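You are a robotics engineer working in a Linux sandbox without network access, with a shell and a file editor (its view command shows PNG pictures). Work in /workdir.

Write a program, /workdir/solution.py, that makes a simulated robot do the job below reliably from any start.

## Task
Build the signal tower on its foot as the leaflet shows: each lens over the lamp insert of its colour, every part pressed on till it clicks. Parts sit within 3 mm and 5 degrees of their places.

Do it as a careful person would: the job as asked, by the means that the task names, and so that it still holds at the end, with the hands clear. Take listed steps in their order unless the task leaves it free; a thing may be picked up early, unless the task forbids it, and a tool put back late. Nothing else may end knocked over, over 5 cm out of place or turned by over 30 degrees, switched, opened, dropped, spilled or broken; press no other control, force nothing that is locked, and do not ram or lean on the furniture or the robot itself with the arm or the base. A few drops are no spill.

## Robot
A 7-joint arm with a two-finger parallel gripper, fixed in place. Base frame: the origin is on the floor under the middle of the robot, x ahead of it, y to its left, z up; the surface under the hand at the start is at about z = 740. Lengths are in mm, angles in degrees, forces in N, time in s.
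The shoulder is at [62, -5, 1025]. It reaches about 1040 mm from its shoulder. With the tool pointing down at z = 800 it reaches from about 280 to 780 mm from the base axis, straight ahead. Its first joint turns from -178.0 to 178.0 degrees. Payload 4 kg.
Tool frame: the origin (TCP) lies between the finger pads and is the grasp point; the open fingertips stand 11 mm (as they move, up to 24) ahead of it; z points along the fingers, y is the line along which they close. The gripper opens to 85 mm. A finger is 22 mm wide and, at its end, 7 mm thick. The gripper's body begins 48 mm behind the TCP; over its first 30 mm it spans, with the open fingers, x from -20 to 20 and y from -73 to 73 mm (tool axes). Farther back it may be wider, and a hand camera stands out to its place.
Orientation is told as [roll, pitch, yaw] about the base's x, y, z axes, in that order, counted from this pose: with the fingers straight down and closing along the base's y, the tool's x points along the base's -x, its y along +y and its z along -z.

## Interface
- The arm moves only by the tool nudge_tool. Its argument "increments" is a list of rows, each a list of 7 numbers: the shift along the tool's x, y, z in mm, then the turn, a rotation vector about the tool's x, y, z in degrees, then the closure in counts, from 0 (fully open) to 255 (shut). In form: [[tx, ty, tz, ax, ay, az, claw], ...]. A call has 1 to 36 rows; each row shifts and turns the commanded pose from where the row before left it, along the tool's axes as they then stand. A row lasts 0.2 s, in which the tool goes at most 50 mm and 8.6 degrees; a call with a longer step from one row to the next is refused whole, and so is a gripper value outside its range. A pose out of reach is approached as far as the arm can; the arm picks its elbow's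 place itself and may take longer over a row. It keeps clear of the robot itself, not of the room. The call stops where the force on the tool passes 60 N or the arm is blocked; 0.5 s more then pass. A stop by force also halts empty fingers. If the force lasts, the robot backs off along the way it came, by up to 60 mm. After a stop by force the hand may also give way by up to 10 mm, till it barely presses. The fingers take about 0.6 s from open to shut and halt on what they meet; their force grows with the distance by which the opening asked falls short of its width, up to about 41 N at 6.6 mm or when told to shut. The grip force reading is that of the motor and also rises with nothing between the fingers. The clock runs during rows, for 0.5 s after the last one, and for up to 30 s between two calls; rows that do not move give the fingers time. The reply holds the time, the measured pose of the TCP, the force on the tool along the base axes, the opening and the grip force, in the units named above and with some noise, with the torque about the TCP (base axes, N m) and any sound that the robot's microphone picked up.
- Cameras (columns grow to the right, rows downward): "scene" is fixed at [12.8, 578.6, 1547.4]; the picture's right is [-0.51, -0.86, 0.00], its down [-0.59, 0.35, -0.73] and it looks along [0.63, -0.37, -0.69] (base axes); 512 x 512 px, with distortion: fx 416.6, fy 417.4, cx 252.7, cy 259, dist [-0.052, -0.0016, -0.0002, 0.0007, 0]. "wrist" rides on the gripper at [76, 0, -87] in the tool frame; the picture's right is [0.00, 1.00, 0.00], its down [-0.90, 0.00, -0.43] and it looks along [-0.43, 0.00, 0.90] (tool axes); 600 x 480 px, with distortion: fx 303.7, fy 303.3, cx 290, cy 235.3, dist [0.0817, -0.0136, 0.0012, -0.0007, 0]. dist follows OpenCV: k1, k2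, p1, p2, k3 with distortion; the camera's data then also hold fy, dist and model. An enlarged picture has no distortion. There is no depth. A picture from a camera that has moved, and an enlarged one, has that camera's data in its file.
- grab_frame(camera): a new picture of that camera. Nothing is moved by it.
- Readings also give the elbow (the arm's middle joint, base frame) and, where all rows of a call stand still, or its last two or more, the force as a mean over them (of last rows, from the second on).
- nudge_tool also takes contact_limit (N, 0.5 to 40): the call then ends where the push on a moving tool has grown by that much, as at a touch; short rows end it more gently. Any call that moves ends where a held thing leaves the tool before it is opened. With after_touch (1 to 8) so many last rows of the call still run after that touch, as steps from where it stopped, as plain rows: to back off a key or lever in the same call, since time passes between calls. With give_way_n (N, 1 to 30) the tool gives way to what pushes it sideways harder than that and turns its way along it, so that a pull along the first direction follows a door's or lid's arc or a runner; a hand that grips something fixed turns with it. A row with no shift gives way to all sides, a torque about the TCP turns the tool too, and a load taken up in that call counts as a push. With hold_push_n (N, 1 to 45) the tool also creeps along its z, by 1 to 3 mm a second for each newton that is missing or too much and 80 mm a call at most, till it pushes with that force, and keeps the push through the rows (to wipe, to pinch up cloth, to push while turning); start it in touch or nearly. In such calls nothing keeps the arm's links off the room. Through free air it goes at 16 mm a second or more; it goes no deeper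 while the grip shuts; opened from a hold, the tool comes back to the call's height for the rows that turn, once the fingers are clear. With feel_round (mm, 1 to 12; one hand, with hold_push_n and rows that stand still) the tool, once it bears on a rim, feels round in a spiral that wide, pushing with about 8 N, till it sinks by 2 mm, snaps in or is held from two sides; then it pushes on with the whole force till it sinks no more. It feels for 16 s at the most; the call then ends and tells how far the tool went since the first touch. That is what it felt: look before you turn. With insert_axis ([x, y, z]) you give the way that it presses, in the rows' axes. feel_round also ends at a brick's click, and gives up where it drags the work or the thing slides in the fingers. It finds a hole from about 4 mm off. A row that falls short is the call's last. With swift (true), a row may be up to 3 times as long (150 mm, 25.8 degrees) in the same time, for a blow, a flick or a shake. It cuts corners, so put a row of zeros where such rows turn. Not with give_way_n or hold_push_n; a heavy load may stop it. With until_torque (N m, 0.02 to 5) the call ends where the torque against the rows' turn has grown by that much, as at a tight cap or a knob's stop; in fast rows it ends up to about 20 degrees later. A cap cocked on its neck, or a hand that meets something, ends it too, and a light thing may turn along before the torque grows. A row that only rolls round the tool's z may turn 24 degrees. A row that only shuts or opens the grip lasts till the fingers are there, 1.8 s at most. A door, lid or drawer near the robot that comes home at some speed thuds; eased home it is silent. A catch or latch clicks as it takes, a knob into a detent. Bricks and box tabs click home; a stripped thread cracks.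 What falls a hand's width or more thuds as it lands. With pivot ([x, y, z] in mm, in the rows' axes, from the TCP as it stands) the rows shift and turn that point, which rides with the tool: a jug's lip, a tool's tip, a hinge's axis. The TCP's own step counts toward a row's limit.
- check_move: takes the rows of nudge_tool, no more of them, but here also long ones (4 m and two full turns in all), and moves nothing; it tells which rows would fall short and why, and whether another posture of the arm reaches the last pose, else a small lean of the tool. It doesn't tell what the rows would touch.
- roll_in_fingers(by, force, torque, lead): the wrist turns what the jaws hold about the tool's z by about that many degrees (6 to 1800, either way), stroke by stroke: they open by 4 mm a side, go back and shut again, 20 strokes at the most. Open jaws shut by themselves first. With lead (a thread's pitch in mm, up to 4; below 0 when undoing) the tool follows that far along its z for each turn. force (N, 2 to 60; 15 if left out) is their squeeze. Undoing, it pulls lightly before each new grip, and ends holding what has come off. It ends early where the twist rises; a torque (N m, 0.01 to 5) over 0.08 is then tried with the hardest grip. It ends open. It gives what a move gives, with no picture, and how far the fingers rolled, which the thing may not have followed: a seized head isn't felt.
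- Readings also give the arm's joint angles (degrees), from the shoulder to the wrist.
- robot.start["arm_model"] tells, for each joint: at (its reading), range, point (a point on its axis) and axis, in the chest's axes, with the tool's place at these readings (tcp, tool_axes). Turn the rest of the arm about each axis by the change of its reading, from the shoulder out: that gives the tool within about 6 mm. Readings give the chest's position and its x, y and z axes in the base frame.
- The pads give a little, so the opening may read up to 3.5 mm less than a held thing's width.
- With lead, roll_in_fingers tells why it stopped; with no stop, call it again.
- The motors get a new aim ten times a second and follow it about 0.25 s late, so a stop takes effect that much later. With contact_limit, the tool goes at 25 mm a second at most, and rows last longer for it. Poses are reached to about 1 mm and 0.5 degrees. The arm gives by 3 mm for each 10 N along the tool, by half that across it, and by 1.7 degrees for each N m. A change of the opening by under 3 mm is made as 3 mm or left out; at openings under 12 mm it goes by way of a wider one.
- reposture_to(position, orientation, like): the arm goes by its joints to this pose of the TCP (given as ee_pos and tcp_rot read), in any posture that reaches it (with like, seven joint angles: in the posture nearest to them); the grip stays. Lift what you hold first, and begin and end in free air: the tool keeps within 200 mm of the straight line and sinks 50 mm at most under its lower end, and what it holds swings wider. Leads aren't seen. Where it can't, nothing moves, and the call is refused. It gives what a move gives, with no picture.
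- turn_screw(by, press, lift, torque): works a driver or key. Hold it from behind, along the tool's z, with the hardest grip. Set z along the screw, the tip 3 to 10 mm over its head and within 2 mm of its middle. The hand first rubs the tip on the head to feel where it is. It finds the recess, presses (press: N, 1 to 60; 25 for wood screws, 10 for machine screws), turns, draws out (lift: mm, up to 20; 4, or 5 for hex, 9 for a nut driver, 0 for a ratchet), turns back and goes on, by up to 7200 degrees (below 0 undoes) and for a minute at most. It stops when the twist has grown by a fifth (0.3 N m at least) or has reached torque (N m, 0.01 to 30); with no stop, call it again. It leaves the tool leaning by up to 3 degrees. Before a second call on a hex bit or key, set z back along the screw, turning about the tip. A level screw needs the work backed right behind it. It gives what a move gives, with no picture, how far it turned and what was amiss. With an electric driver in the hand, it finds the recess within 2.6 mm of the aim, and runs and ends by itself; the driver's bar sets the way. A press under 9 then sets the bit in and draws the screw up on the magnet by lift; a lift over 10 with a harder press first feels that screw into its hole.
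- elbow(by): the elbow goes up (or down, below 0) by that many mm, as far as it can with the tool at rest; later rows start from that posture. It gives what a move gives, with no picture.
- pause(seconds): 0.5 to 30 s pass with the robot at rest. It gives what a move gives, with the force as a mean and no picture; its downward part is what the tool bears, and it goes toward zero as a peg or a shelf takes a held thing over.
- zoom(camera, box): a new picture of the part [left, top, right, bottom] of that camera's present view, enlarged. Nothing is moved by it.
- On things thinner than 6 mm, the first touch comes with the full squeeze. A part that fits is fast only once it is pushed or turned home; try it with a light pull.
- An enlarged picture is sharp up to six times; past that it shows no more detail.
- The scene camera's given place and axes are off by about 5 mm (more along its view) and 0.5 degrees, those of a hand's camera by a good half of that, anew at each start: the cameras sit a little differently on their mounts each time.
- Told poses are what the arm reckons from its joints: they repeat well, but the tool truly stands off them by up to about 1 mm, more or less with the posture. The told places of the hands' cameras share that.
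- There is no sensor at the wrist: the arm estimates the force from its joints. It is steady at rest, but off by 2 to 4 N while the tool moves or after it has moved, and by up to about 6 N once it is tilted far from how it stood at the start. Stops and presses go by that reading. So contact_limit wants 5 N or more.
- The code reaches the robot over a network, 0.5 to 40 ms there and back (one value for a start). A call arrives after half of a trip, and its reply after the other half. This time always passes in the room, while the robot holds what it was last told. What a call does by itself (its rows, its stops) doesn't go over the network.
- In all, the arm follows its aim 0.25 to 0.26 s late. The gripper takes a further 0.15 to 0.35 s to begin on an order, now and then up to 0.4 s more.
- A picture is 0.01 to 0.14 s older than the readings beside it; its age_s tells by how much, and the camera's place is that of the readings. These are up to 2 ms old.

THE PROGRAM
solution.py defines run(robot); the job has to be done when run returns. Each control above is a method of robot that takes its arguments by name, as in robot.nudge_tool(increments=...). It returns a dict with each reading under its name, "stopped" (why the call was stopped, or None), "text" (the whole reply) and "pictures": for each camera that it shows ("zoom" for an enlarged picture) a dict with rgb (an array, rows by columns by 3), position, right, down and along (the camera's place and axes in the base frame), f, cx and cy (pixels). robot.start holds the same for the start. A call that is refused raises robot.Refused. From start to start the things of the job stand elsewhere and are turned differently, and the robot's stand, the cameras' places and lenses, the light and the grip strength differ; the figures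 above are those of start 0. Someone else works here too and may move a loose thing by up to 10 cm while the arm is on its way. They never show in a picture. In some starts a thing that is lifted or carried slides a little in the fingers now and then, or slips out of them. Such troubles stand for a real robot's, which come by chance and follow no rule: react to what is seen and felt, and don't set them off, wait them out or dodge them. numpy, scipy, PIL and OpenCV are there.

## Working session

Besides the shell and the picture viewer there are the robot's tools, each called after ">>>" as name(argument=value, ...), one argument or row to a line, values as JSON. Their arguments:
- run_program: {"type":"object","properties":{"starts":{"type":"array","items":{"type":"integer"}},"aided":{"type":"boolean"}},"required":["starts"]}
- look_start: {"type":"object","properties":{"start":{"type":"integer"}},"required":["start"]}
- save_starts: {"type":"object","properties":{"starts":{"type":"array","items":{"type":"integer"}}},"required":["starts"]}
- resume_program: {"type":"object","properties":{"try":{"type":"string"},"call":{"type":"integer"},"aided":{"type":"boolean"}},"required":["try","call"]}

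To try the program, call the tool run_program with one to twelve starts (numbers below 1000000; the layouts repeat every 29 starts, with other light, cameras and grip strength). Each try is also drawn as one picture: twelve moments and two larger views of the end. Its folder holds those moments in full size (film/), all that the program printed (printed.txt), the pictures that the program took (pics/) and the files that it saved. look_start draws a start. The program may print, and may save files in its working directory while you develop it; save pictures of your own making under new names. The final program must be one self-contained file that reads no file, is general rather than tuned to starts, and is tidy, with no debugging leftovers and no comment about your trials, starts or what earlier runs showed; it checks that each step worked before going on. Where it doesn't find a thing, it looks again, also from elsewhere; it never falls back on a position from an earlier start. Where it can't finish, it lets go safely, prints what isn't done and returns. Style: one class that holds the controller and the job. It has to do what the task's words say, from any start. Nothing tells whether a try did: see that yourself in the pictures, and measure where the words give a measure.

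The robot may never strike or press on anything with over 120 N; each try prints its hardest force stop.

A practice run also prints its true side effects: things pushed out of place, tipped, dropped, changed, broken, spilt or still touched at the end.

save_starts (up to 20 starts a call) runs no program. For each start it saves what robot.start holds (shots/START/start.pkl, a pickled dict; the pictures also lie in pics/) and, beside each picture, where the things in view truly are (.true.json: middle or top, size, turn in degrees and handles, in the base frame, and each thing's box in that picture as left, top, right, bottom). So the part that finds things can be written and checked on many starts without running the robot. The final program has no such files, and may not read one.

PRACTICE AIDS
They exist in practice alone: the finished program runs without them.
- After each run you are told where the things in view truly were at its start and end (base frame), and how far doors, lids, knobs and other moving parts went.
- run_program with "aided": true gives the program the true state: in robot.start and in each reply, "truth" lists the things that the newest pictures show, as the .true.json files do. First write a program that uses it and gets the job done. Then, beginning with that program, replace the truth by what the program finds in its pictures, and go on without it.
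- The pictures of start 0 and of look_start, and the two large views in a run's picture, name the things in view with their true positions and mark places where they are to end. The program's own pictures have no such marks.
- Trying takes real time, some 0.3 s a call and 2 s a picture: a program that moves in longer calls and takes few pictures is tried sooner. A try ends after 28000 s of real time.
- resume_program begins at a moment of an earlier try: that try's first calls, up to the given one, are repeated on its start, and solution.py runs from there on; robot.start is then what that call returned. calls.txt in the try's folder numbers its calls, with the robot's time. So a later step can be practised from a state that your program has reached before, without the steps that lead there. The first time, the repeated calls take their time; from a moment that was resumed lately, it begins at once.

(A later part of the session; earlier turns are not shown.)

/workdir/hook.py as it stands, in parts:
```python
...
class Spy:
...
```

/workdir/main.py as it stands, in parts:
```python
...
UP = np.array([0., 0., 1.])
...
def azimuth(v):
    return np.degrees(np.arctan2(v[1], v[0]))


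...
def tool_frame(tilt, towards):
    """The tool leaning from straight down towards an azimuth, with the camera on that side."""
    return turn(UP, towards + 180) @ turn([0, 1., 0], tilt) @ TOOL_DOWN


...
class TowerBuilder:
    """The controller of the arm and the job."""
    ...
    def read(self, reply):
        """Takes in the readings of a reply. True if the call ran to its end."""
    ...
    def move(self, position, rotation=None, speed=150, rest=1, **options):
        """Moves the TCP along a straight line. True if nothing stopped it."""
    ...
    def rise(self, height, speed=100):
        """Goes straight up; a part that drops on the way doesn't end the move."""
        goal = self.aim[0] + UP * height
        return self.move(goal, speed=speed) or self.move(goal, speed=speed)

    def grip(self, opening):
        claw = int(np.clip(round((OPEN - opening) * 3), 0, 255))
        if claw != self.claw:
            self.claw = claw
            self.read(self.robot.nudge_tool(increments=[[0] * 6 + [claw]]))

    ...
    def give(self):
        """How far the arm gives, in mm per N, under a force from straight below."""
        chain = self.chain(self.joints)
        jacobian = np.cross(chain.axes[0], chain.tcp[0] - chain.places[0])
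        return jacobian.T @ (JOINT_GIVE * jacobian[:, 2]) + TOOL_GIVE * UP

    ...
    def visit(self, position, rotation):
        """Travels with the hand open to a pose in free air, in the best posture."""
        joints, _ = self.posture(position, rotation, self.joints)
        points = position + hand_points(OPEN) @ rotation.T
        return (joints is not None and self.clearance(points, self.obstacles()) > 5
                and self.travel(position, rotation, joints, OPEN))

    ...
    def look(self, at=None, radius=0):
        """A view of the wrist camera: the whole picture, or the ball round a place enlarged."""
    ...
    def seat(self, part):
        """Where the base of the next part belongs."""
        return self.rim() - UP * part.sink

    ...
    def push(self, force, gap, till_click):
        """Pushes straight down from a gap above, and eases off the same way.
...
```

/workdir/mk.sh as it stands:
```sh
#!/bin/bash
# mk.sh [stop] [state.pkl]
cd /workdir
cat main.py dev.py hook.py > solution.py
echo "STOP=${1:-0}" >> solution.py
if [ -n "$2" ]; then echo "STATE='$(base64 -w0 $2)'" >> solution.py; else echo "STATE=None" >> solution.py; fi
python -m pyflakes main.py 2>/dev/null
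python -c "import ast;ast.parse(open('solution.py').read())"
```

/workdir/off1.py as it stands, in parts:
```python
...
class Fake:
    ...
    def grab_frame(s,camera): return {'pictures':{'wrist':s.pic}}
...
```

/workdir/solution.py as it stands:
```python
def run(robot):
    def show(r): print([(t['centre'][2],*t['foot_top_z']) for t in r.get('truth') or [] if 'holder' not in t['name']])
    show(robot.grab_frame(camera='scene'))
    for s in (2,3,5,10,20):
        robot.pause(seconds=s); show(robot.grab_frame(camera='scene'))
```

View /workdir/tmp/m.png

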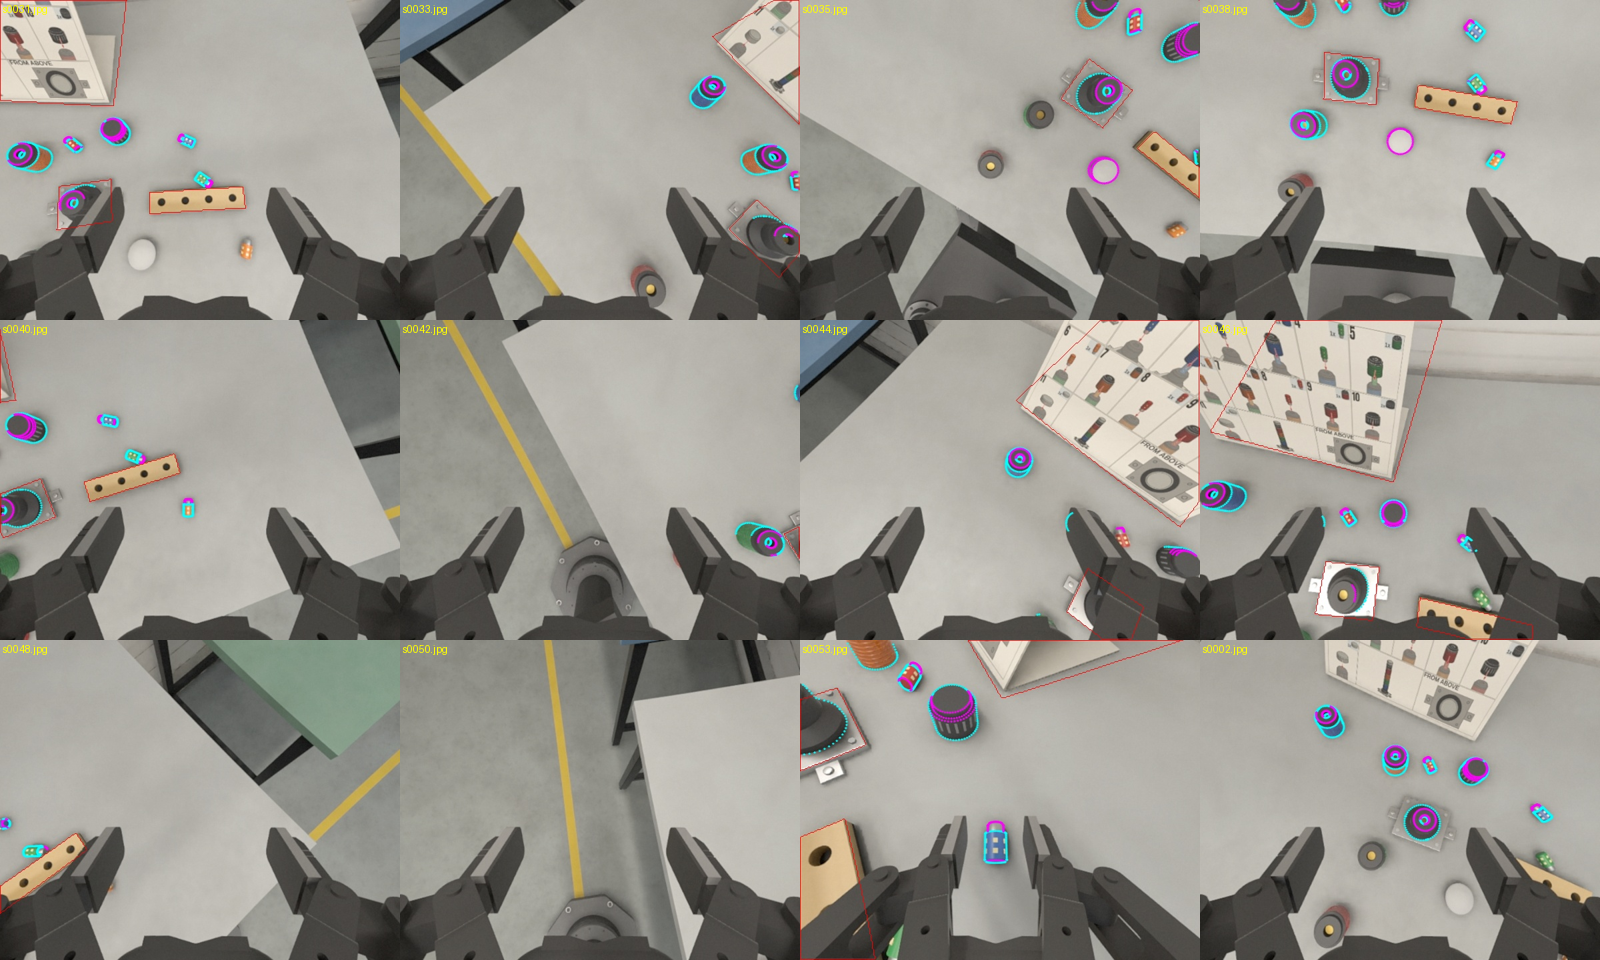

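```bash
cd /workdir && for s in 25 26 28; do echo == $s; grep -n "grey cap" runs/027_start$s/log.txt | tail -4 | cut -c1-160; tail -22 runs/027_start$s/log.txt | cut -c1-170; done; awk -F'[][ ]' '$2>=108 && $2<=135' runs/027_start20/log.txt | cut -c1-170
```

```text
== 25
323:[340 498]   inspect -> grey cap sc 1.00/1.00 [ 543.4 -426.5  740.9] [0.0, 0.0, 1.0] TERR [-1.6 -0.5  1.4] 
324:[342 501]   inspect -> grey cap sc 0.92/1.00 [ 543.7 -426.5  741.2] [0.0, 0.0, 1.0] TERR [-1.3 -0.5  1.7] 
325:[344 503]   inspect -> grey cap sc 0.94/1.00 [ 543.4 -426.3  741.2] [0.0, 0.0, 1.0] TERR [-1.6 -0.3  1.7] 
338:[361 522]  press grey cap
[345 504]     .nudge 1 at [ 543.8 -426.1  764.7] err [0.1 0.4 0.4] F [-0.57, -0.74, 2.24] w 53.6  
[347 506]   measure_held -> sc 0.90/1.00 base [ 0.   1.1 24.1] lean 0.2 y -0.0 TERR [-1.1  0.4  0.4] 
[347 506]  pick -> True 
[347 506]  put 
[348 509]     .repost [-27.  44. -15.  24.  11. 112.  -9.] dq 3.0 err [ 0.2  0.1 -0.1]  
[349 511]   lower [ 592.7 -240.3  988.8] tower True tilt 0 q [-30.  40. -16.  49.  10.  91. -11.]
[350 511]    measure_held -> sc 0.92/1.00 base [-0.4  0.9 23.8] lean 0.2 y 0.0 TERR [-1.8  0.4  0.8] 
[354 515]    tower_offset -> sc 0.68/1.00 [-0.3 -0.1  0. ] 
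[355 515]    measure_held -> sc 0.90/1.00 base [-0.6  0.9 23.6] lean 0.2 y -0.0 TERR [-1.3  0.   1. ] 
[357 517]    measure_held -> sc 0.88/1.00 base [-0.2  0.8 23.6] lean 0.0 y 0.1 TERR [-1.2  0.3  0.9] 
[359 520]   lower -> True [-0.2 -0.   2.6] 
[360 521]     .nudge 1 at [ 593.1 -239.8 1015.1] err [-0.1  0.2  0.2] F [0.11, -0.97, -0.15] w 64.0  
[361 522]  press grey cap
[362 524]     .repost [-25.  32.   0.  60.  -1.  78.   5.] dq 0.0 err [-0.4  0.1 -0.1]  
[364 525]     .nudge 1 at [ 598.7 -242.5 1063.2] err [-0.3  0.1 -0. ] F [-1.42, -1.17, 0.15] w 0.0  
[365 527]   push 27 0 give [0.06, -0.02, 0.74] F0 [-1.1 -0.4  2.5] tilt 10
[366 530]      .nudge 10 at [ 598.8 -242.6 1034.9] err [ 1.4 -0.6 16.9] F [-1.09, 0.6, 22.58] w 0.0 HEARD snap 
[367 531]      .nudge 5 at [ 598.6 -242.5 1034.8] err [ 0.2 -0.1  5. ] F [-1.62, 1.0, 29.02] w 0.0  
[368 533]      .nudge 8 at [ 600.  -242.8 1037.7] err [ -0.5   0.5 -21.9] F [-2.14, -0.21, 0.93] w 0.0  
[369 534]  press -> True sc 0.71/1.00 [-0.6 -0.1  2.3] tilt 0.9 
[370 536]   .nudge 1 at [ 599.7 -242.7 1078. ] err [-0.3  0.1  0.3] F [-0.74, 0.56, 0.92] w 85.2  
[371 538]   .repost [-36.   5.   0.  92.  -1.  73.   5.] dq 4.0 err [-0.2  0.2  0.3]  
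== 26
330:[345 513]   inspect -> grey cap sc 1.00/1.00 [ 348.7 -541.9  740.9] [0.0, 0.0, 1.0] TERR [-0.3 -1.9  1.4] 
331:[347 516]   inspect -> grey cap sc 0.92/1.00 [ 348.7 -542.2  740.9] [0.0, 0.0, 1.0] TERR [-0.3 -2.2  1.4] 
332:[349 517]   inspect -> grey cap sc 0.94/1.00 [ 348.6 -542.3  740.8] [0.0, 0.0, 1.0] TERR [-0.4 -2.3  1.3] 
345:[365 536]  press grey cap
[350 519]     .nudge 1 at [ 348.2 -541.8  764.1] err [-0.5  0.4  0.1] F [-3.11, -0.25, 1.39] w 53.6  
[352 521]   measure_held -> sc 0.82/1.00 base [ 0.5  0.8 23.3] lean 0.3 y 0.2 TERR [ 0.2 -1.9  1.2] 
[352 521]  pick -> True 
[352 521]  put 
[353 524]     .repost [-20.  45.   0.  32.   0. 103.   5.] dq 1.0 err [ 0.3  1.1 -0.3]  
[354 525]   lower [ 629.5 -206.6  988.8] tower True tilt 0 q [-20.  44.  -2.  42.   1.  94.   4.]
[355 525]    measure_held -> sc 0.83/0.95 base [-0.4  1.8 22.8] lean 0.3 y 0.1 TERR [ 0.5 -2.3  1.2] 
[359 529]    tower_offset -> sc 0.64/1.00 [-0.3 -0.3  0. ] 
[360 529]    measure_held -> sc 0.85/0.95 base [-0.3  1.7 22.8] lean 0.1 y 0.1 TERR [ 0.3 -2.3  0.8] 
[362 532]    measure_held -> sc 0.83/1.00 base [-0.1  1.4 23.2] lean 0.1 y 0.1 TERR [ 0.6 -1.6  0.6] 
[363 533]   lower -> True [-0.2 -0.4  2.5] 
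[364 534]     .nudge 1 at [ 629.5 -205.7 1013.1] err [ 0.   0.1 -0.5] F [-3.96, -0.28, 2.87] w 63.8  
[365 536]  press grey cap
[366 537]     .repost [-20.  36.   0.  54.   0.  80.  -0.] dq 1.0 err [-0.  -0.1  0.2]  
[368 539]     .nudge 1 at [ 635.9 -208.9 1063.2] err [ 0.2 -0.   0. ] F [-5.39, -1.18, 2.38] w 0.0  
[369 541]   push 27 0 give [0.06, -0.02, 0.77] F0 [-2.6 -4.   0.8] tilt 10
[370 543]      .nudge 10 at [ 635.8 -209.2 1034.6] err [ 1.6 -0.8 17.3] F [-3.18, -0.19, 20.69] w 0.0 HEARD snap 
[371 545]      .nudge 5 at [ 635.5 -209.1 1034.5] err [ 0.1 -0.   5.3] F [-1.11, -0.54, 26.57] w 0.0  
[372 547]      .nudge 9 at [ 636.4 -209.2 1037.9] err [ -1.    0.5 -22.4] F [-5.76, -1.26, 0.03] w 0.0  
[373 548]  press -> True sc 0.76/1.00 [-0.1 -0.2  2.8] tilt 1.1 
[374 550]   .nudge 1 at [ 636.3 -209.5 1078.1] err [-0.1 -0.3  0.2] F [-2.63, -0.62, 0.16] w 85.1  
[375 552]   .repost [-38.   5.   0.  92.  -1.  73.   6.] dq 5.0 err [-0.3  0.2  0.3]  
== 28
330:[345 523]   inspect -> grey cap sc 1.00/1.00 [  19.9 -433.3  740.1] [0.0, 0.0, 1.0] TERR [-1.1  0.7  0.6] 
331:[347 526]   inspect -> grey cap sc 0.96/1.00 [  19.8 -433.1  740.4] [0.0, 0.0, 1.0] TERR [-1.2  0.9  0.9] 
332:[349 527]   inspect -> grey cap sc 0.95/1.00 [  19.9 -433.1  740.4] [0.0, 0.0, 1.0] TERR [-1.1  0.9  0.9] 
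345:[366 548]  press grey cap
[350 529]     .nudge 1 at [  19.5 -432.9  764.1] err [-0.3  0.2  0.5] F [0.41, 2.56, -0.39] w 53.6  
[352 531]   measure_held -> sc 0.87/1.00 base [ 0.5  1.3 23.6] lean -0.0 y 0.2 TERR [-0.8  1.5  0.3] 
[352 531]  pick -> True 
[352 531]  put 
[354 537]     .repost [-72.  49.   0.  23.   0. 108.  -3.] dq 2.0 err [-0.1  0.2 -0.1]  
[355 538]   lower [ 248.7 -589.4  988.1] tower True tilt 0 q [-72.  47.   1.  36.  -1.  98.  -2.]
[356 538]    measure_held -> sc 0.85/1.00 base [ 0.3  1.1 23.5] lean 0.2 y 0.3 TERR [-1.7  1.   0.1] 
[360 542]    tower_offset -> sc 0.62/1.00 [-0.   0.1  0. ] 
[361 542]    measure_held -> sc 0.88/0.99 base [ 0.2  1.5 23.8] lean 0.2 y 0.3 TERR [-1.9  0.5  0.6] 
[363 544]    measure_held -> sc 0.86/1.00 base [ 0.1  0.9 23.3] lean 0.1 y 0.3 TERR [-0.7  0.5  0.5] 
[364 546]   lower -> True [0.  0.2 2.5] 
[365 547]     .nudge 1 at [ 249.7 -588.7 1014. ] err [-0.4 -0.2  0.5] F [2.16, 1.47, -1.49] w 64.4  
[366 548]  press grey cap
[367 550]     .repost [-72.  38.   0.  50.   1.  82.  -8.] dq 1.0 err [ 0.1 -0.3  0.1]  
[369 552]     .nudge 1 at [ 250.  -596.4 1062.8] err [ 0.2 -0.4  0.3] F [-0.45, 3.05, -0.79] w 0.0  
[370 554]   push 27 0 give [0.02, -0.06, 0.78] F0 [ 1.8  0.4 -0.7] tilt 10
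[371 556]      .nudge 10 at [ 249.9 -596.1 1033.1] err [ 0.5 -1.6 16.8] F [-0.76, 3.61, 17.3] w 0.0 HEARD snap 
[372 558]      .nudge 6 at [ 249.9 -595.8 1033. ] err [ 0.1 -0.1  6.2] F [-0.52, 4.14, 24.61] w 0.0  
[373 560]      .nudge 9 at [ 250.8 -596.6 1036.9] err [  0.3   1.1 -23.1] F [0.97, 1.14, -2.54] w 0.0  
[374 561]  press -> True sc 0.72/1.00 [0.1 0.  1.8] tilt 0.4 
[375 563]   .nudge 1 at [ 250.2 -596.4 1077.9] err [-0.6  0.2  1. ] F [-2.34, 3.17, -2.73] w 84.8  
[376 565]   .repost [-71.   8.   0.  88.  -1.  73.   9.] dq 2.0 err [0.3 0.5 0.5]  
[108 201]    measure_held -> sc 0.69/0.91 base [-9.8 -1.2 33.6] lean 19.4 y -0.2 TERR [-1.2  0.3 -0.2] 
[109 202]   lower -> True [-0.3  0.3  3.1] 
[110 204]     .nudge 1 at [588.4 148.7 824.6] err [-0.4 -0.   0.5] F [1.52, 0.14, 2.66] w 64.0  
[111 205]  press blue lens
[112 207]     .repost [14. 35.  0. 88. -6. 48. 30.] dq 0.0 err [-0.2 -0.1 -0.1]  
[114 208]     .nudge 1 at [593.9 154.9 891.7] err [-0.2 -0.1 -0.1] F [-0.3, 0.08, 0.87] w 24.0  
[115 210]   push 27 True give [0.17, 0.05, 0.67] F0 [ 0.3 -0.9  1.9] tilt 10
[116 213]      .nudge 10 at [592.5 155.  861.2] err [ 3.1  1.4 13.1] F [0.22, -0.36, 20.43] w 24.4 HEARD snap 
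[117 215]      .nudge 7 at [593.9 155.  865.6] err [ -3.3  -1.4 -13.8] F [0.29, -0.69, 1.1] w 24.0  
[118 216]  press -> True sc 0.82/1.00 [-0.7 -0.8  0.2] tilt 0.2 
[118 216] advance ===== green insert
[118 216]  plan_grip -> green insert pos [615.1 -89.7 769. ] tilt 30 q [ 2. 61.  0. 53. 21. 87. 42.] cost 231 open 24 lean 60.0 base [-23.5  -0.   35.8] y 0 
[118 216]  pick green insert
[119 220]     .repost [ 2. 61.  0. 53. 21. 87. 42.] dq 2.0 err [-0.1  0.1 -0.3]  
[120 220]   scan -> unknown: red lens 
[121 220]   inspect -> green insert sc 0.95/1.00 [ 589.8 -117.6  749.9] [0.68, 0.73, 0.0] TERR [-1.3  0.3 -0. ] 
[123 223]   inspect -> green insert sc 0.77/1.00 [ 590.2 -117.4  750.4] [0.68, 0.74, 0.0] TERR [-0.9  0.5  0.4] 
[125 224]   inspect -> green insert sc 0.76/1.00 [ 590.3 -117.4  750.3] [0.68, 0.74, -0.0] TERR [-0.8  0.5  0.3] 
[126 225]     .nudge 1 at [616.3 -89.2 769.9] err [0.2 0.1 0.2] F [-0.7, 0.38, 0.44] w 19.2  
[128 227]   measure_held -> sc 0.79/0.93 base [-22.4  -1.5  38.8] lean 55.9 y 0.2 TERR [-1.3  0.4 -0. ] 
[128 227]  pick -> True 
[128 227]  put 
[129 228]     REFUSED reposture_to [ 28.  17. -15. 118. -94. -48.  59.] it found no way there; nothing moved
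[130 232]     .repost [ 15.  38.  -7.  83. -37.  23.  51.] dq 0.0 err [ 0.   0.1 -0.3]  
[130 232]     REFUSED reposture_to [ 28.  17. -15. 118. -94. -48.  59.] it found no way there; nothing moved
[131 235]     .repost [ 22.  27. -11. 101. -66. -12.  55.] dq 2.0 err [-0.2 -0.4  0.3]  
[132 238]     .repost [ 28.  17. -15. 118. -94. -48.  59.] dq 1.0 err [-0.4  0.3  0.6]  
[133 240]   lower [588.9 150.7 826.5] tower True tilt 56 q [ 32.  38. -12. 126. -68. -54.  22.]
[134 240]    measure_held -> sc 0.74/1.00 base [-22.1  -0.2  37.9] lean 55.9 y -0.1 TERR [-1.8  0.4 -0.1] 
```

```bash
cd /workdir && cat tmp/probe.py | tail -30; cat runs/030_start25/printed.txt | tail -30; grep -c pop runs/02[4-7]*/log.txt | grep -v ":0"
```

```text
def run(robot):
    spy=Spy(robot); b=TowerBuilder.__new__(TowerBuilder); d,ST.n=pickle.loads(base64.b64decode(STATE)); vars(b).update(d); b.robot=spy; b.paper=[]; ST.b=b
    b.aim=None; b.claw=0; b.read(robot.start); part=b.parts[9]; part.base,part.axis=b.seat(part),UP
    top=b.seat(part)+UP*19
    R=tool_frame(75,azimuth(top))
    for side in (60,-60,90,-90,30):
        R=tool_frame(70,azimuth(top)+side)
        if b.visit(top-R[:,2]*90-UP*45,R): b.look(top-UP*20,40); break
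    R=tool_frame(10,azimuth(top)); b.visit(top+UP*70,R); b.grip(0)
    pos=top-R@[-11,0,fingertip(0)]; b.move(pos+UP*4.5); g=b.give(); b.move(pos+UP*1,speed=10,rest=3)
    for i in range(12):
        b.move(b.aim[0]-g*4,speed=15,rest=3); print(b.position,b.force,b.sounds[-1])
        if b.force[2]>42: break
    b.rise(80)
    for side in (60,-60,90,-90,30):
        R=tool_frame(70,azimuth(top)+side)
        if b.visit(top-R[:,2]*90-UP*45,R): b.look(top-UP*20,40); break
[(801.0, 783.0, 818.0), (811.0, 786.0, 836.0), (844.0, 827.0, 861.0), (854.0, 829.0, 879.0), (898.0, 873.0, 923.0), (930.0, 913.0, 948.0), (941.0, 916.0, 966.0), (977.0, 959.0, 996.0), (999.0, 989.0, 1008.0)]
[(801.0, 783.0, 818.0), (811.0, 786.0, 836.0), (844.0, 827.0, 861.0), (854.0, 829.0, 879.0), (898.0, 873.0, 923.0), (930.0, 913.0, 948.0), (941.0, 916.0, 966.0), (977.0, 959.0, 996.0), (999.0, 989.0, 1008.0)]
[(801.0, 783.0, 818.0), (811.0, 786.0, 836.0), (844.0, 827.0, 861.0), (854.0, 829.0, 879.0), (898.0, 873.0, 923.0), (930.0, 913.0, 948.0), (941.0, 916.0, 966.0), (977.0, 959.0, 996.0), (999.0, 989.0, 1008.0)]
[(801.0, 783.0, 818.0), (811.0, 786.0, 836.0), (844.0, 827.0, 861.0), (854.0, 829.0, 879.0), (898.0, 873.0, 923.0), (930.0, 913.0, 948.0), (941.0, 916.0, 966.0), (977.0, 959.0, 996.0), (999.0, 989.0, 1008.0)]
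[(801.0, 783.0, 818.0), (811.0, 786.0, 836.0), (844.0, 827.0, 861.0), (854.0, 829.0, 879.0), (898.0, 873.0, 923.0), (930.0, 913.0, 948.0), (941.0, 916.0, 966.0), (977.0, 959.0, 996.0), (999.0, 989.0, 1008.0)]
[(801.0, 783.0, 818.0), (811.0, 786.0, 836.0), (844.0, 827.0, 861.0), (854.0, 829.0, 879.0), (898.0, 873.0, 923.0), (930.0, 913.0, 948.0), (941.0, 916.0, 966.0), (977.0, 959.0, 996.0), (999.0, 989.0, 1008.0)]
runs/026_start12/log.txt:1
```

```bash
cd /workdir && for d in 028 029 030; do echo == $d; cat runs/${d}_start25/printed.txt | cut -c1-150 | head -20; done; cat runs/029_start25/log.txt | cut -c1-150 | head -30
```

```text
== 028
[ 599.2 -242.9 1033.7] [-1.2  1.3  2.2] 
[ 598.7 -242.9 1033.7] [-0.9  1.6  5.5] 
[ 598.7 -242.9 1033.7] [-0.9  1.7  9.6] 
[ 599.1 -243.1 1033.6] [-1.6  1.9 13.1] 
[ 598.5 -243.  1033.6] [-0.6  1.8 16.9] 
[ 598.8 -242.9 1033.6] [-0.7  0.3 19.4] 
[ 599.3 -243.1 1033.5] [-1.4  0.6 23.6] 
[ 599.1 -242.8 1033.4] [-1.2 -0.  26.8] 
[ 599.3 -242.9 1033.4] [-1.8  0.1 30.9] 
[ 599.3 -242.8 1033.4] [-2.4 -0.  34.7] 
[ 598.9 -242.9 1033. ] [-2.4  0.1 37.7] 
[ 598.8 -242.7 1033. ] [-2.1 -0.3 41.6] 
== 029
Traceback (most recent call last):
  File "solution.py", line 3, in run
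    show(robot.grab_frame(camera='scene'))
    ~~~~^^^^^^^^^^^^^^^^^^^^^^^^^^^^^^^^^^
  File "solution.py", line 2, in show
    def show(r): print(r['time_s'],[(t['name'][:5],t['foot_top_z'],t['tilt']) for t in r.get('truth') or [] if 'holder' not in t['name']])
                       ~^^^^^^^^^^
KeyError: 'time_s'
== 030
[(801.0, 783.0, 818.0), (811.0, 786.0, 836.0), (844.0, 827.0, 861.0), (854.0, 829.0, 879.0), (898.0, 873.0, 923.0), (930.0, 913.0, 948.0), (941.0, 916
[(801.0, 783.0, 818.0), (811.0, 786.0, 836.0), (844.0, 827.0, 861.0), (854.0, 829.0, 879.0), (898.0, 873.0, 923.0), (930.0, 913.0, 948.0), (941.0, 916
[(801.0, 783.0, 818.0), (811.0, 786.0, 836.0), (844.0, 827.0, 861.0), (854.0, 829.0, 879.0), (898.0, 873.0, 923.0), (930.0, 913.0, 948.0), (941.0, 916
[(801.0, 783.0, 818.0), (811.0, 786.0, 836.0), (844.0, 827.0, 861.0), (854.0, 829.0, 879.0), (898.0, 873.0, 923.0), (930.0, 913.0, 948.0), (941.0, 916
[(801.0, 783.0, 818.0), (811.0, 786.0, 836.0), (844.0, 827.0, 861.0), (854.0, 829.0, 879.0), (898.0, 873.0, 923.0), (930.0, 913.0, 948.0), (941.0, 916
[(801.0, 783.0, 818.0), (811.0, 786.0, 836.0), (844.0, 827.0, 861.0), (854.0, 829.0, 879.0), (898.0, 873.0, 923.0), (930.0, 913.0, 948.0), (941.0, 916cat: runs/029_start25/log.txt: No such file or directory
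```

```bash
cd /workdir && cat tmp/t_z.py; for r in 025 026 027; do python tmp/t_z.py $r; done; for d in runs/02[5-7]*; do echo -n "$d "; grep "press ->" $d/log.txt | tail -1 | cut -c1-80; done
```

```text
import re,glob,sys
for d in sorted(sum((glob.glob(f'runs/{a}*') for a in sys.argv[1:]),[])):
    Z={};cur=None
    for l in open(d+'/log.txt'):
        if m:=re.search(r'\] +press (\w+ \w+)',l): cur=m[1]
        if cur and (m:=re.search(r'nudge \d+ at \[(.*?)\].* F \[(.*?)\]',l)) and float(m[2].split(',')[2])>15: Z[cur]=float(m[1].split()[2])
        if 'press ->' in l: cur=None
    k=['blue lens','green lens','orange lens','red lens','black buzzer','grey cap']
    if all(x in Z for x in k): print(d[6:],*['%.1f'%(Z[b]-Z[a]) for a,b in zip(k,k[1:])],end=' | ')
25_start1 43.2 43.2 43.2 30.1 12.1 | 25_start7 43.1 43.2 43.2 30.3 12.1 | 25_start8 43.1 43.4 42.9 30.3 12.0 | 25_start9 43.5 43.3 43.4 30.0 12.1 | 26_start10 43.4 43.1 43.1 30.4 11.8 | 26_start12 43.3 43.2 43.2 30.1 11.5 | 26_start14 43.2 41.9 44.5 30.2 12.1 | 26_start15 43.1 43.0 43.5 30.0 12.0 | 26_start16 43.1 42.9 43.4 30.0 13.1 | 26_start3 43.2 43.2 43.2 29.9 12.2 | 26_start4 43.2 43.2 43.3 30.1 12.1 | 27_start11 43.3 43.1 43.2 30.3 12.2 | 27_start18 43.5 42.8 43.3 30.2 12.2 | 27_start19 43.2 43.1 43.5 29.9 12.4 | 27_start21 43.1 43.0 43.5 30.1 11.7 | 27_start22 43.1 43.4 43.2 30.1 12.0 | 27_start24 43.1 43.4 43.1 30.3 12.1 | 27_start25 43.1 43.2 43.1 30.1 13.5 | 27_start26 43.2 42.8 43.6 30.2 13.1 | 27_start27 43.2 43.2 43.2 30.2 12.0 | 27_start28 42.9 43.1 42.9 30.6 12.4 | runs/025_start1 [382 569]  press -> True sc 0.75/1.00 [-0.6 -0.2  2.5] tilt 0.1 
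runs/025_start3 [315 472]  press -> True sc 0.77/1.00 [ 0.2 -0.2  1.3] tilt 1.1 
runs/025_start4 [343 537]  press -> True sc 0.91/1.00 [ 0.3 -0.1  1.8] tilt 0.2 
runs/025_start7 [371 548]  press -> True sc 0.76/1.00 [-0.7 -0.1  2.2] tilt 0.7 
runs/025_start8 [451 685]  press -> True sc 0.72/1.00 [-0.1 -0.2  2.2] tilt 0.7 
runs/025_start9 [377 553]  press -> True sc 0.69/1.00 [-0.4  0.2  2.3] tilt 0.8 
runs/026_start10 [374 534]  press -> True sc 0.75/1.00 [ 0.1 -0.5  2.4] tilt 0.2 
runs/026_start11 [323 479]  press -> True sc 0.82/1.00 [-0.7  0.3  0.8] tilt 0.1 
runs/026_start12 [393 595]  press -> True sc 0.77/1.00 [0.  0.  1.8] tilt 0.3 
runs/026_start14 [428 652]  press -> True sc 0.73/1.00 [-0.1 -0.2  1.7] tilt 0.3 
runs/026_start15 [374 567]  press -> True sc 0.69/1.00 [-0.4 -0.1  1.9] tilt 1.1 
runs/026_start16 [376 562]  press -> True sc 0.71/1.00 [-0.5 -0.   2.5] tilt 1.0 
runs/026_start3 [387 563]  press -> True sc 0.71/1.00 [-0.5 -0.1  2.2] tilt 0.1 
runs/026_start4 [370 573]  press -> True sc 0.75/1.00 [0.  0.3 1.9] tilt 0.6 
runs/027_start11 [411 583]  press -> True sc 0.74/1.00 [-0.  -0.1  2. ] tilt 0.2 
runs/027_start18 [364 533]  press -> True sc 0.70/1.00 [0.2 0.2 1.7] tilt 0.9 
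runs/027_start19 [403 590]  press -> True sc 0.69/1.00 [-0.3  0.1  2. ] tilt 0.3 
runs/027_start20 [301 464]  press -> True sc 0.83/0.93 [ 0.5 -0.5  2.5] tilt 0.9 
runs/027_start21 [372 535]  press -> True sc 0.72/1.00 [ 0.3 -0.7  1.9] tilt 0.6 
runs/027_start22 [382 553]  press -> True sc 0.71/1.00 [0.  0.3 2.4] tilt 0.4 
runs/027_start24 [432 643]  press -> True sc 0.73/1.00 [-0.2  0.6  1.9] tilt 0.2 
runs/027_start25 [369 534]  press -> True sc 0.71/1.00 [-0.6 -0.1  2.3] tilt 0.9 
runs/027_start26 [373 548]  press -> True sc 0.76/1.00 [-0.1 -0.2  2.8] tilt 1.1 
runs/027_start27 [385 578]  press -> True sc 0.73/1.00 [-0.   0.2  1.9] tilt 0.4 
runs/027_start28 [374 561]  press -> True sc 0.72/1.00 [0.1 0.  1.8] tilt 0.4 
```

```bash
cd /workdir && tail -6 runs/027_start26/calls.txt | cut -c1-120; ls runs/027_start26/state* | tail -2; cat > tmp/probe2.py <<'EOF'

def show(r): print([(t['name'][:5],t['centre'],t['foot_top_z'],t['tilt']) for t in r.get('truth') or [] if 'cap' in t['name'] or 'buz' in t['name']])
def run(robot):
    spy=Spy(robot); b=TowerBuilder.__new__(TowerBuilder); d,ST.n=pickle.loads(base64.b64decode(STATE)); vars(b).update(d); b.robot=spy; b.paper=[]; ST.b=b
    b.aim=None; b.claw=255; b.read(robot.start); part=b.parts[9]; part.base,part.axis=b.seat(part),UP
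    show(robot.grab_frame(camera='scene')); g=b.give(); print(b.position)
    b.move(b.position-UP*2,speed=10,rest=3)
    for i in range(14):
        b.move(b.aim[0]-g*4,speed=15,rest=3); print(b.position,b.force,b.sounds[-1])
        if b.force[2]>42: break
    b.rise(80); show(robot.grab_frame(camera='scene'))
EOF
./mk.sh 0 $(ls runs/027_start26/state* | tail -1) && cat tmp/probe2.py >> solution.py
```

```text
370 543.3 s nudge_tool
371 544.8 s nudge_tool
372 547.2 s nudge_tool
373 548.3 s nudge_tool
374 549.9 s nudge_tool
375 552.5 s reposture_to
runs/027_start26/state0305.pkl
runs/027_start26/state0340.pkl
```

>>> resume_program(
  try="027_start26",
  call=372,
  aided=true,
)

```text
start 26: the program ran to its end; ended at 568 s after 16 calls; force stops 0; side effects: none; picture: runs/031_start26/film.png
truly, at the start (base frame, mm): blue lamp insert middle [415.0, -221.0, 750.0], turned -41.0 degrees; blue tower lens middle [644.0, -359.0, 765.0], turned -116.0 degrees; green lamp insert middle [438.0, -536.0, 750.0], turned -27.0 degrees; green tower lens middle [725.0, 86.0, 765.0], turned -169.0 degrees; orange lamp insert middle [477.0, -415.0, 750.0], turned 2.0 degrees; orange tower lens middle [819.0, -64.0, 765.0], turned 131.0 degrees; red lamp insert middle [598.0, -450.0, 750.0], turned -26.0 degrees; red tower lens middle [682.0, -67.0, 765.0], turned -123.0 degrees; black tower buzzer middle [551.0, -123.0, 758.0], turned 165.0 degrees; grey tower cap middle [349.0, -540.0, 749.0], turned -146.0 degrees; insert holder middle [438.0, -353.0, 748.0], turned -135.0 degrees
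truly, at the end (base frame, mm): blue tower lens middle [629.0, -205.0, 811.0], turned -101.0 degrees; green tower lens middle [629.0, -205.0, 854.0], turned 177.0 degrees; orange tower lens middle [629.0, -205.0, 897.0], turned 118.0 degrees; red tower lens middle [629.0, -205.0, 940.0], turned -152.0 degrees; black tower buzzer middle [629.0, -205.0, 977.0], turned 134.0 degrees; grey tower cap middle [629.0, -205.0, 999.0], turned -100.0 degrees; insert holder middle [438.0, -353.0, 748.0], turned -135.0 degrees
[('black', [629.0, -205.0, 977.0], [959.0, 996.0], 0), ('grey ', [629.0, -205.0, 1000.0], [990.0, 1009.0], 0)]
[ 636.2 -209.  1038.4]
[ 636.4 -209.  1034.5] [-3.4 -0.8  3.9] 
[ 636.7 -209.1 1034.5] [-3.7 -0.7  6.9] 
[ 636.5 -209.1 1034.4] [-2.8 -0.3 10. ] 
[ 636.3 -209.2 1034.4] [-3.5 -0.9 15.3] 
[ 636.5 -209.2 1034.4] [-4.8 -0.9 19.3] 
[ 636.2 -209.2 1034.4] [-3.4 -1.1 23.7] 
[ 636.3 -209.2 1034.4] [-3.4 -0.  26.8] 
[ 636.3 -209.2 1034.4] [-3.5 -0.1 30.7] 
[ 636.5 -208.9 1034.4] [-4.6 -0.4 34.2] 
[ 636.2 -208.9 1034.1] [-5.5 -0.1 36.7] 
[ 636.2 -208.9 1034.1] [-5.  -0.1 40.7] 
[ 636.2 -208.9 1034.1] [-5.6  0.  44.4] 
[('black', [629.0, -205.0, 977.0], [959.0, 996.0], 0), ('grey ', [629.0, -205.0, 999.0], [990.0, 1009.0], 0)]
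```

```bash
cd /workdir && ./mk.sh 0 $(ls runs/027_start26/state* | tail -1) && sed -e 's/b.position-UP\*2,speed=10/b.position-UP*2.5,speed=5/' -e 's/g\*4,speed=15/g*2,speed=5/' -e 's/range(14)/range(12)/' tmp/probe2.py >> solution.py; grep -n "" runs/027_start26/calls.txt | sed -n 364,372p
```

```text
364:364 534.3 s nudge_tool
365:365 535.7 s nudge_tool
366:366 537.4 s reposture_to
367:367 537.5 s zoom
368:368 539.0 s nudge_tool
369:369 540.8 s nudge_tool
370:370 543.3 s nudge_tool
371:371 544.8 s nudge_tool
372:372 547.2 s nudge_tool
```

>>> resume_program(
  try="027_start26",
  call=369,
  aided=true,
)

```text
start 26: the program ran to its end; ended at 562 s after 16 calls; force stops 0; side effects: none; picture: runs/032_start26/film.png
truly, at the start (base frame, mm): blue lamp insert middle [415.0, -221.0, 750.0], turned -41.0 degrees; blue tower lens middle [644.0, -359.0, 765.0], turned -116.0 degrees; green lamp insert middle [438.0, -536.0, 750.0], turned -27.0 degrees; green tower lens middle [725.0, 86.0, 765.0], turned -169.0 degrees; orange lamp insert middle [477.0, -415.0, 750.0], turned 2.0 degrees; orange tower lens middle [819.0, -64.0, 765.0], turned 131.0 degrees; red lamp insert middle [598.0, -450.0, 750.0], turned -26.0 degrees; red tower lens middle [682.0, -67.0, 765.0], turned -123.0 degrees; black tower buzzer middle [551.0, -123.0, 758.0], turned 165.0 degrees; grey tower cap middle [349.0, -540.0, 749.0], turned -146.0 degrees; insert holder middle [438.0, -353.0, 748.0], turned -135.0 degrees
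truly, at the end (base frame, mm): blue tower lens middle [629.0, -205.0, 811.0], turned -101.0 degrees; green tower lens middle [629.0, -205.0, 854.0], turned 177.0 degrees; orange tower lens middle [629.0, -205.0, 897.0], turned 118.0 degrees; red tower lens middle [629.0, -205.0, 941.0], turned -152.0 degrees; black tower buzzer middle [629.0, -205.0, 977.0], turned 134.0 degrees; grey tower cap middle [629.0, -205.0, 1000.0], turned -101.0 degrees; insert holder middle [438.0, -353.0, 748.0], turned -135.0 degrees
[('black', [629.0, -205.0, 977.0], [959.0, 996.0], 0), ('grey ', [629.0, -205.0, 1000.0], [990.0, 1009.0], 0)]
[ 635.6 -209.  1037.6]
[ 635.9 -208.9 1034.6] [-2.6  0.9  3.9] 
[ 635.9 -208.9 1034.6] [-2.2  0.4  6.2] 
[ 636.  -208.9 1034.6] [-2.   0.4  7.6] 
[ 635.5 -208.9 1034.6] [-0.9  0.4  8.2] 
[ 635.8 -208.9 1034.5] [-1.7  0.3  9.2] 
[ 635.9 -209.  1034.5] [-2.2 -0.9 10.8] 
[ 635.6 -208.9 1034.5] [-2.6 -0.3 11.7] 
[ 635.6 -209.  1034.5] [-2.9 -0.5 14.1] 
[ 635.7 -208.9 1034.5] [-3.2 -0.8 15.1] 
[ 636.  -208.7 1034.5] [-3.5 -0.7 16.9] 
[ 635.9 -209.  1034.5] [-3.1 -0.3 19.4] 
[ 635.6 -208.6 1034.5] [-2.2 -0.7 19.1] 
[('black', [629.0, -205.0, 977.0], [959.0, 996.0], 0), ('grey ', [629.0, -205.0, 1000.0], [990.0, 1009.0], 0)]
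```

```bash
cd /workdir && cat runs/032_start26/log.txt | cut -c1-160; cat runs/031_start26/log.txt | cut -c1-160 | head -5; ./mk.sh 0 $(ls runs/027_start26/state* | tail -1) && sed -e 's/b.position-UP\*2,speed=10/b.position-UP*2.5,speed=5/' -e 's/g\*4,speed=15/g*(2 if i else 12),speed=5/' -e 's/range(14)/range(18)/' tmp/probe2.py >> solution.py
```

```text
[343 545]   .nudge 5 at [ 635.9 -208.9 1034.6] err [0.5 0.  2.6] F [-2.25, 0.4, 6.22] w 0.0  
[344 546]   .nudge 5 at [ 636.  -208.9 1034.6] err [ 0.2 -0.   1.5] F [-2.0, 0.43, 7.63] w 0.0  
[345 548]   .nudge 5 at [ 635.5 -208.9 1034.6] err [-0.4 -0.   1.5] F [-0.94, 0.39, 8.23] w 0.0  
[347 551]   .nudge 5 at [ 635.9 -209.  1034.5] err [ 0.6 -0.2  3. ] F [-2.21, -0.9, 10.76] w 0.0  
[348 552]   .nudge 5 at [ 635.6 -208.9 1034.5] err [-0.2  0.1  1.5] F [-2.58, -0.3, 11.65] w 0.0  
[349 554]   .nudge 5 at [ 635.6 -209.  1034.5] err [ 0.1 -0.1  1.5] F [-2.86, -0.49, 14.05] w 0.0  
[350 556]   .nudge 5 at [ 635.7 -208.9 1034.5] err [0.2 0.1 1.5] F [-3.21, -0.81, 15.08] w 0.0  
[351 557]   .nudge 5 at [ 636.  -208.7 1034.5] err [0.4 0.2 1.5] F [-3.47, -0.69, 16.94] w 0.0  
[352 559]   .nudge 5 at [ 635.9 -209.  1034.5] err [ 0.  -0.3  1.5] F [-3.13, -0.27, 19.39] w 0.0  
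[353 560]   .nudge 5 at [ 635.6 -208.6 1034.5] err [-0.2  0.4  1.5] F [-2.2, -0.73, 19.14] w 0.0  
[354 562]   .nudge 5 at [ 635.6 -208.7 1097.3] err [  0.   -0.1 -17.2] F [-3.5, -1.3, 2.1] w 0.0  
[343 551]   .nudge 5 at [ 636.7 -209.1 1034.5] err [ 0.9 -0.2  4.2] F [-3.73, -0.73, 6.88] w 0.0  
[344 552]   .nudge 5 at [ 636.5 -209.1 1034.4] err [ 0.  -0.1  3. ] F [-2.75, -0.34, 10.04] w 0.0  
[345 554]   .nudge 5 at [ 636.3 -209.2 1034.4] err [ 0.  -0.2  3.1] F [-3.46, -0.92, 15.31] w 0.0  
[346 555]   .nudge 5 at [ 636.5 -209.2 1034.4] err [ 0.4 -0.1  3.1] F [-4.77, -0.9, 19.33] w 0.0  
[347 557]   .nudge 5 at [ 636.2 -209.2 1034.4] err [-0.1 -0.1  3.1] F [-3.37, -1.15, 23.69] w 0.0  
```

>>> resume_program(
  try="027_start26",
  call=369,
  aided=true,
)

```text
start 26: the program ran to its end; ended at 573 s after 22 calls; force stops 0; side effects: none; picture: runs/033_start26/film.png
truly, at the start (base frame, mm): blue lamp insert middle [415.0, -221.0, 750.0], turned -41.0 degrees; blue tower lens middle [644.0, -359.0, 765.0], turned -116.0 degrees; green lamp insert middle [438.0, -536.0, 750.0], turned -27.0 degrees; green tower lens middle [725.0, 86.0, 765.0], turned -169.0 degrees; orange lamp insert middle [477.0, -415.0, 750.0], turned 2.0 degrees; orange tower lens middle [819.0, -64.0, 765.0], turned 131.0 degrees; red lamp insert middle [598.0, -450.0, 750.0], turned -26.0 degrees; red tower lens middle [682.0, -67.0, 765.0], turned -123.0 degrees; black tower buzzer middle [551.0, -123.0, 758.0], turned 165.0 degrees; grey tower cap middle [349.0, -540.0, 749.0], turned -146.0 degrees; insert holder middle [438.0, -353.0, 748.0], turned -135.0 degrees
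truly, at the end (base frame, mm): blue tower lens middle [629.0, -205.0, 811.0], turned -101.0 degrees; green tower lens middle [629.0, -205.0, 854.0], turned 177.0 degrees; orange tower lens middle [629.0, -205.0, 897.0], turned 118.0 degrees; red tower lens middle [629.0, -205.0, 940.0], turned -152.0 degrees; black tower buzzer middle [629.0, -205.0, 977.0], turned 134.0 degrees; grey tower cap middle [629.0, -205.0, 999.0], turned -101.0 degrees; insert holder middle [438.0, -353.0, 748.0], turned -135.0 degrees
[('black', [629.0, -205.0, 977.0], [959.0, 996.0], 0), ('grey ', [629.0, -205.0, 1000.0], [990.0, 1009.0], 0)]
[ 635.6 -209.  1037.6]
[ 635.8 -209.  1034.5] [-2.6  1.7 12.9] 
[ 635.9 -209.  1034.5] [-4.8 -0.7 14.2] 
[ 635.9 -209.  1034.5] [-4.6 -0.7 15.3] 
[ 636.  -209.1 1034.5] [-5.3 -0.6 17.5] 
[ 636.1 -209.  1034.5] [-5.  -1.9 18.8] 
[ 636.2 -208.8 1034.5] [-5.3 -1.8 21.9] 
[ 635.8 -209.  1034.5] [-5.3 -0.3 22.5] 
[ 635.8 -209.  1034.5] [-4.9  0.1 24.3] 
[ 635.8 -208.7 1034.5] [-4.  -0.2 25.5] 
[ 635.7 -209.1 1034.5] [-4.   0.2 26.6] 
[ 635.9 -208.8 1034.5] [-4.9 -1.1 29.1] 
[ 635.9 -209.1 1034.5] [-4.8 -0.1 30.9] 
[ 636.  -208.8 1034.5] [-5.5 -0.6 33.4] 
[ 635.8 -208.8 1034.4] [-4.8  0.7 33.4] 
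[ 635.8 -208.8 1034.4] [-5.2  0.9 35.3] 
[ 635.8 -208.8 1034.4] [-5.1  0.9 36.5] 
[ 635.8 -208.8 1034.4] [-5.3  1.  37.7] 
[ 635.7 -208.8 1034.1] [-6.2  0.5 41.8] 
[('black', [629.0, -205.0, 977.0], [959.0, 996.0], 0), ('grey ', [629.0, -205.0, 999.0], [990.0, 1009.0], 0)]
```

```bash
cd /workdir && grep -c HEARD runs/033_start26/log.txt; awk -F'[][ ]' '$2>=355 && $2<=369' runs/027_start26/log.txt | cut -c1-150; cat > tmp/probe3.py <<'EOF'

def show(r): print([(t['name'][:5],t['centre'],t['foot_top_z'],t['tilt']) for t in r.get('truth') or [] if 'cap' in t['name'] or 'buz' in t['name']])
def run(robot):
    spy=Spy(robot); b=TowerBuilder.__new__(TowerBuilder); d,ST.n=pickle.loads(base64.b64decode(STATE)); vars(b).update(d); b.robot=spy; b.paper=[]; ST.b=b
    b.aim=None; b.claw=255; b.read(robot.start); part=b.parts[9]; part.base,part.axis=b.seat(part),UP
    print(robot.start.get('heard'),b.position); g=b.give(); a=b.aim[0]
    b.move(a-UP*2.5,speed=5,rest=3); b.move(b.aim[0]-g*22,speed=5,rest=3); print(b.position,b.force,b.sounds[-2:]); b.move(a,speed=25,rest=3)
    b.push(27,3.5,False); print(b.position,b.sounds[-3:])
    b.rise(30)
    R=tool_frame(0,azimuth(b.foot.base)); seat=b.seat(part)
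    b.grip(70); b.move(seat+UP*60,R); b.look(seat+UP*10,40); b.move(seat+UP*25,R,contact_limit=8); b.grip(0); print(b.position,b.force,b.opening)
    for i in range(3): b.move(b.aim[0]+g*4,speed=5,rest=3); print(b.position,b.force,b.sounds[-1])
    show(robot.grab_frame(camera='scene'))
EOF
./mk.sh 0 $(ls runs/027_start26/state* | tail -1) && cat tmp/probe3.py >> solution.py
```

```text
0
[355 525]    measure_held -> sc 0.83/0.95 base [-0.4  1.8 22.8] lean 0.3 y 0.1 TERR [ 0.5 -2.3  1.2] 
[359 529]    tower_offset -> sc 0.64/1.00 [-0.3 -0.3  0. ] 
[360 529]    measure_held -> sc 0.85/0.95 base [-0.3  1.7 22.8] lean 0.1 y 0.1 TERR [ 0.3 -2.3  0.8] 
[362 532]    measure_held -> sc 0.83/1.00 base [-0.1  1.4 23.2] lean 0.1 y 0.1 TERR [ 0.6 -1.6  0.6] 
[363 533]   lower -> True [-0.2 -0.4  2.5] 
[364 534]     .nudge 1 at [ 629.5 -205.7 1013.1] err [ 0.   0.1 -0.5] F [-3.96, -0.28, 2.87] w 63.8  
[365 536]  press grey cap
[366 537]     .repost [-20.  36.   0.  54.   0.  80.  -0.] dq 1.0 err [-0.  -0.1  0.2]  
[368 539]     .nudge 1 at [ 635.9 -208.9 1063.2] err [ 0.2 -0.   0. ] F [-5.39, -1.18, 2.38] w 0.0  
[369 541]   push 27 0 give [0.06, -0.02, 0.77] F0 [-2.6 -4.   0.8] tilt 10
```

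>>> resume_program(
  try="027_start26",
  call=369,
  aided=true,
)

```text
start 26: the program ran to its end; ended at 567 s after 16 calls; force stops 0; side effects: st cap is still touched; picture: runs/034_start26/film.png
truly, at the start (base frame, mm): blue lamp insert middle [415.0, -221.0, 750.0], turned -41.0 degrees; blue tower lens middle [644.0, -359.0, 765.0], turned -116.0 degrees; green lamp insert middle [438.0, -536.0, 750.0], turned -27.0 degrees; green tower lens middle [725.0, 86.0, 765.0], turned -169.0 degrees; orange lamp insert middle [477.0, -415.0, 750.0], turned 2.0 degrees; orange tower lens middle [819.0, -64.0, 765.0], turned 131.0 degrees; red lamp insert middle [598.0, -450.0, 750.0], turned -26.0 degrees; red tower lens middle [682.0, -67.0, 765.0], turned -123.0 degrees; black tower buzzer middle [551.0, -123.0, 758.0], turned 165.0 degrees; grey tower cap middle [349.0, -540.0, 749.0], turned -146.0 degrees; insert holder middle [438.0, -353.0, 748.0], turned -135.0 degrees
truly, at the end (base frame, mm): blue tower lens middle [629.0, -205.0, 811.0], turned -101.0 degrees; green tower lens middle [629.0, -205.0, 854.0], turned 177.0 degrees; orange tower lens middle [629.0, -205.0, 897.0], turned 118.0 degrees; red tower lens middle [630.0, -206.0, 949.0], turned -151.0 degrees; black tower buzzer middle [631.0, -206.0, 986.0], turned 135.0 degrees; grey tower cap middle [630.0, -206.0, 1008.0], turned -100.0 degrees; insert holder middle [438.0, -353.0, 748.0], turned -135.0 degrees
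None [ 635.6 -209.  1037.6]
[ 636.2 -209.1 1034.4] [-3.2  1.  21.3] ['', '']
[ 635.9 -208.9 1034. ] ['', '', '']
[ 629.6 -206.2 1014.2] [-2.6  1.4  0.9] 53.5
[ 629.6 -206.3 1014.2] [-2.1  2.9 -4.8] 
[ 629.9 -207.  1020.3] [-3.  -2.2 -0.8] pop
[ 630.9 -206.9 1023.1] [-1.8 -1.  -1. ] 
[('black', [631.0, -206.0, 986.0], [967.0, 1005.0], 0), ('grey ', [630.0, -206.0, 1008.0], [998.0, 1018.0], 0)]
```

```bash
cd /workdir && cat > tmp/probe4.py <<'EOF'

def show(r): print([(t['name'][:5],t['centre'],t['foot_top_z'],t['tilt']) for t in r.get('truth') or [] if 'cap' in t['name'] or 'buz' in t['name']])
def run(robot):
    spy=Spy(robot); b=TowerBuilder.__new__(TowerBuilder); d,ST.n=pickle.loads(base64.b64decode(STATE)); vars(b).update(d); b.robot=spy; b.paper=[]; ST.b=b
    b.aim=None; b.claw=255; b.read(robot.start); part=b.parts[9]; part.base,part.axis=b.seat(part),UP
    print(robot.start.get('heard'),b.position,robot.start['text'][-300:]); g=b.give(); a=b.aim[0]
    b.push(27,3.5,False); print(b.position,b.sounds[-3:])
    b.rise(30); top=b.seat(part)+UP*19
    for side in (60,-60,90,-90,30):
        R=tool_frame(75,azimuth(top)+side)
        if b.visit(top-R[:,2]*60-UP*65,R): b.look(top-UP*15,35); break
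EOF
./mk.sh 0 $(ls runs/027_start26/state* | tail -1) && cat tmp/probe4.py >> solution.py
```

```text
(no output)
```

>>> resume_program(
  try="027_start26",
  call=369,
  aided=true,
)

```text
start 26: the program ran to its end; ended at 561 s after 8 calls; force stops 0; side effects: none; picture: runs/035_start26/film.png
truly, at the start (base frame, mm): blue lamp insert middle [415.0, -221.0, 750.0], turned -41.0 degrees; blue tower lens middle [644.0, -359.0, 765.0], turned -116.0 degrees; green lamp insert middle [438.0, -536.0, 750.0], turned -27.0 degrees; green tower lens middle [725.0, 86.0, 765.0], turned -169.0 degrees; orange lamp insert middle [477.0, -415.0, 750.0], turned 2.0 degrees; orange tower lens middle [819.0, -64.0, 765.0], turned 131.0 degrees; red lamp insert middle [598.0, -450.0, 750.0], turned -26.0 degrees; red tower lens middle [682.0, -67.0, 765.0], turned -123.0 degrees; black tower buzzer middle [551.0, -123.0, 758.0], turned 165.0 degrees; grey tower cap middle [349.0, -540.0, 749.0], turned -146.0 degrees; insert holder middle [438.0, -353.0, 748.0], turned -135.0 degrees
truly, at the end (base frame, mm): blue tower lens middle [629.0, -205.0, 811.0], turned -101.0 degrees; green tower lens middle [629.0, -205.0, 854.0], turned 177.0 degrees; orange tower lens middle [629.0, -205.0, 897.0], turned 118.0 degrees; red tower lens middle [629.0, -205.0, 941.0], turned -152.0 degrees; black tower buzzer middle [629.0, -205.0, 977.0], turned 134.0 degrees; grey tower cap middle [629.0, -205.0, 1000.0], turned -101.0 degrees; insert holder middle [438.0, -353.0, 748.0], turned -135.0 degrees
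None [ 635.6 -209.  1037.6] : [0.28, -0.18, 0.15]
grip_width: 0.0
grasp_force: 21.1
joint angles: [-19.8, 35.7, 0.6, 58.8, -0.4, 75.6, 0.1]
elbow: [289.1, -88.0, 1367.1]
joints allow a turn about the tool's z of: [190.0, -190.0]
chest position: [-0.1, 0.1, 1024.8]
chest axes: [[1.0, 0.0, 0.0], [0.0, 1.0, 0.0], [0.0, 0.0, 1.0]]
[ 636.9 -209.1 1037.7] ['', '', '']
```

```bash
cd /workdir && ls runs/035_start26/pics/ | tail -3; ./mk.sh 0 $(ls runs/027_start28/state* | tail -1) && sed -e 's/b.position-UP\*2,speed=10/b.position-UP*2.5,speed=5/' -e 's/g\*4,speed=15/g*2,speed=5/' -e 's/range(14)/range(12)/' tmp/probe2.py >> solution.py
```

```text
419_zoom.json
419_zoom.png
```

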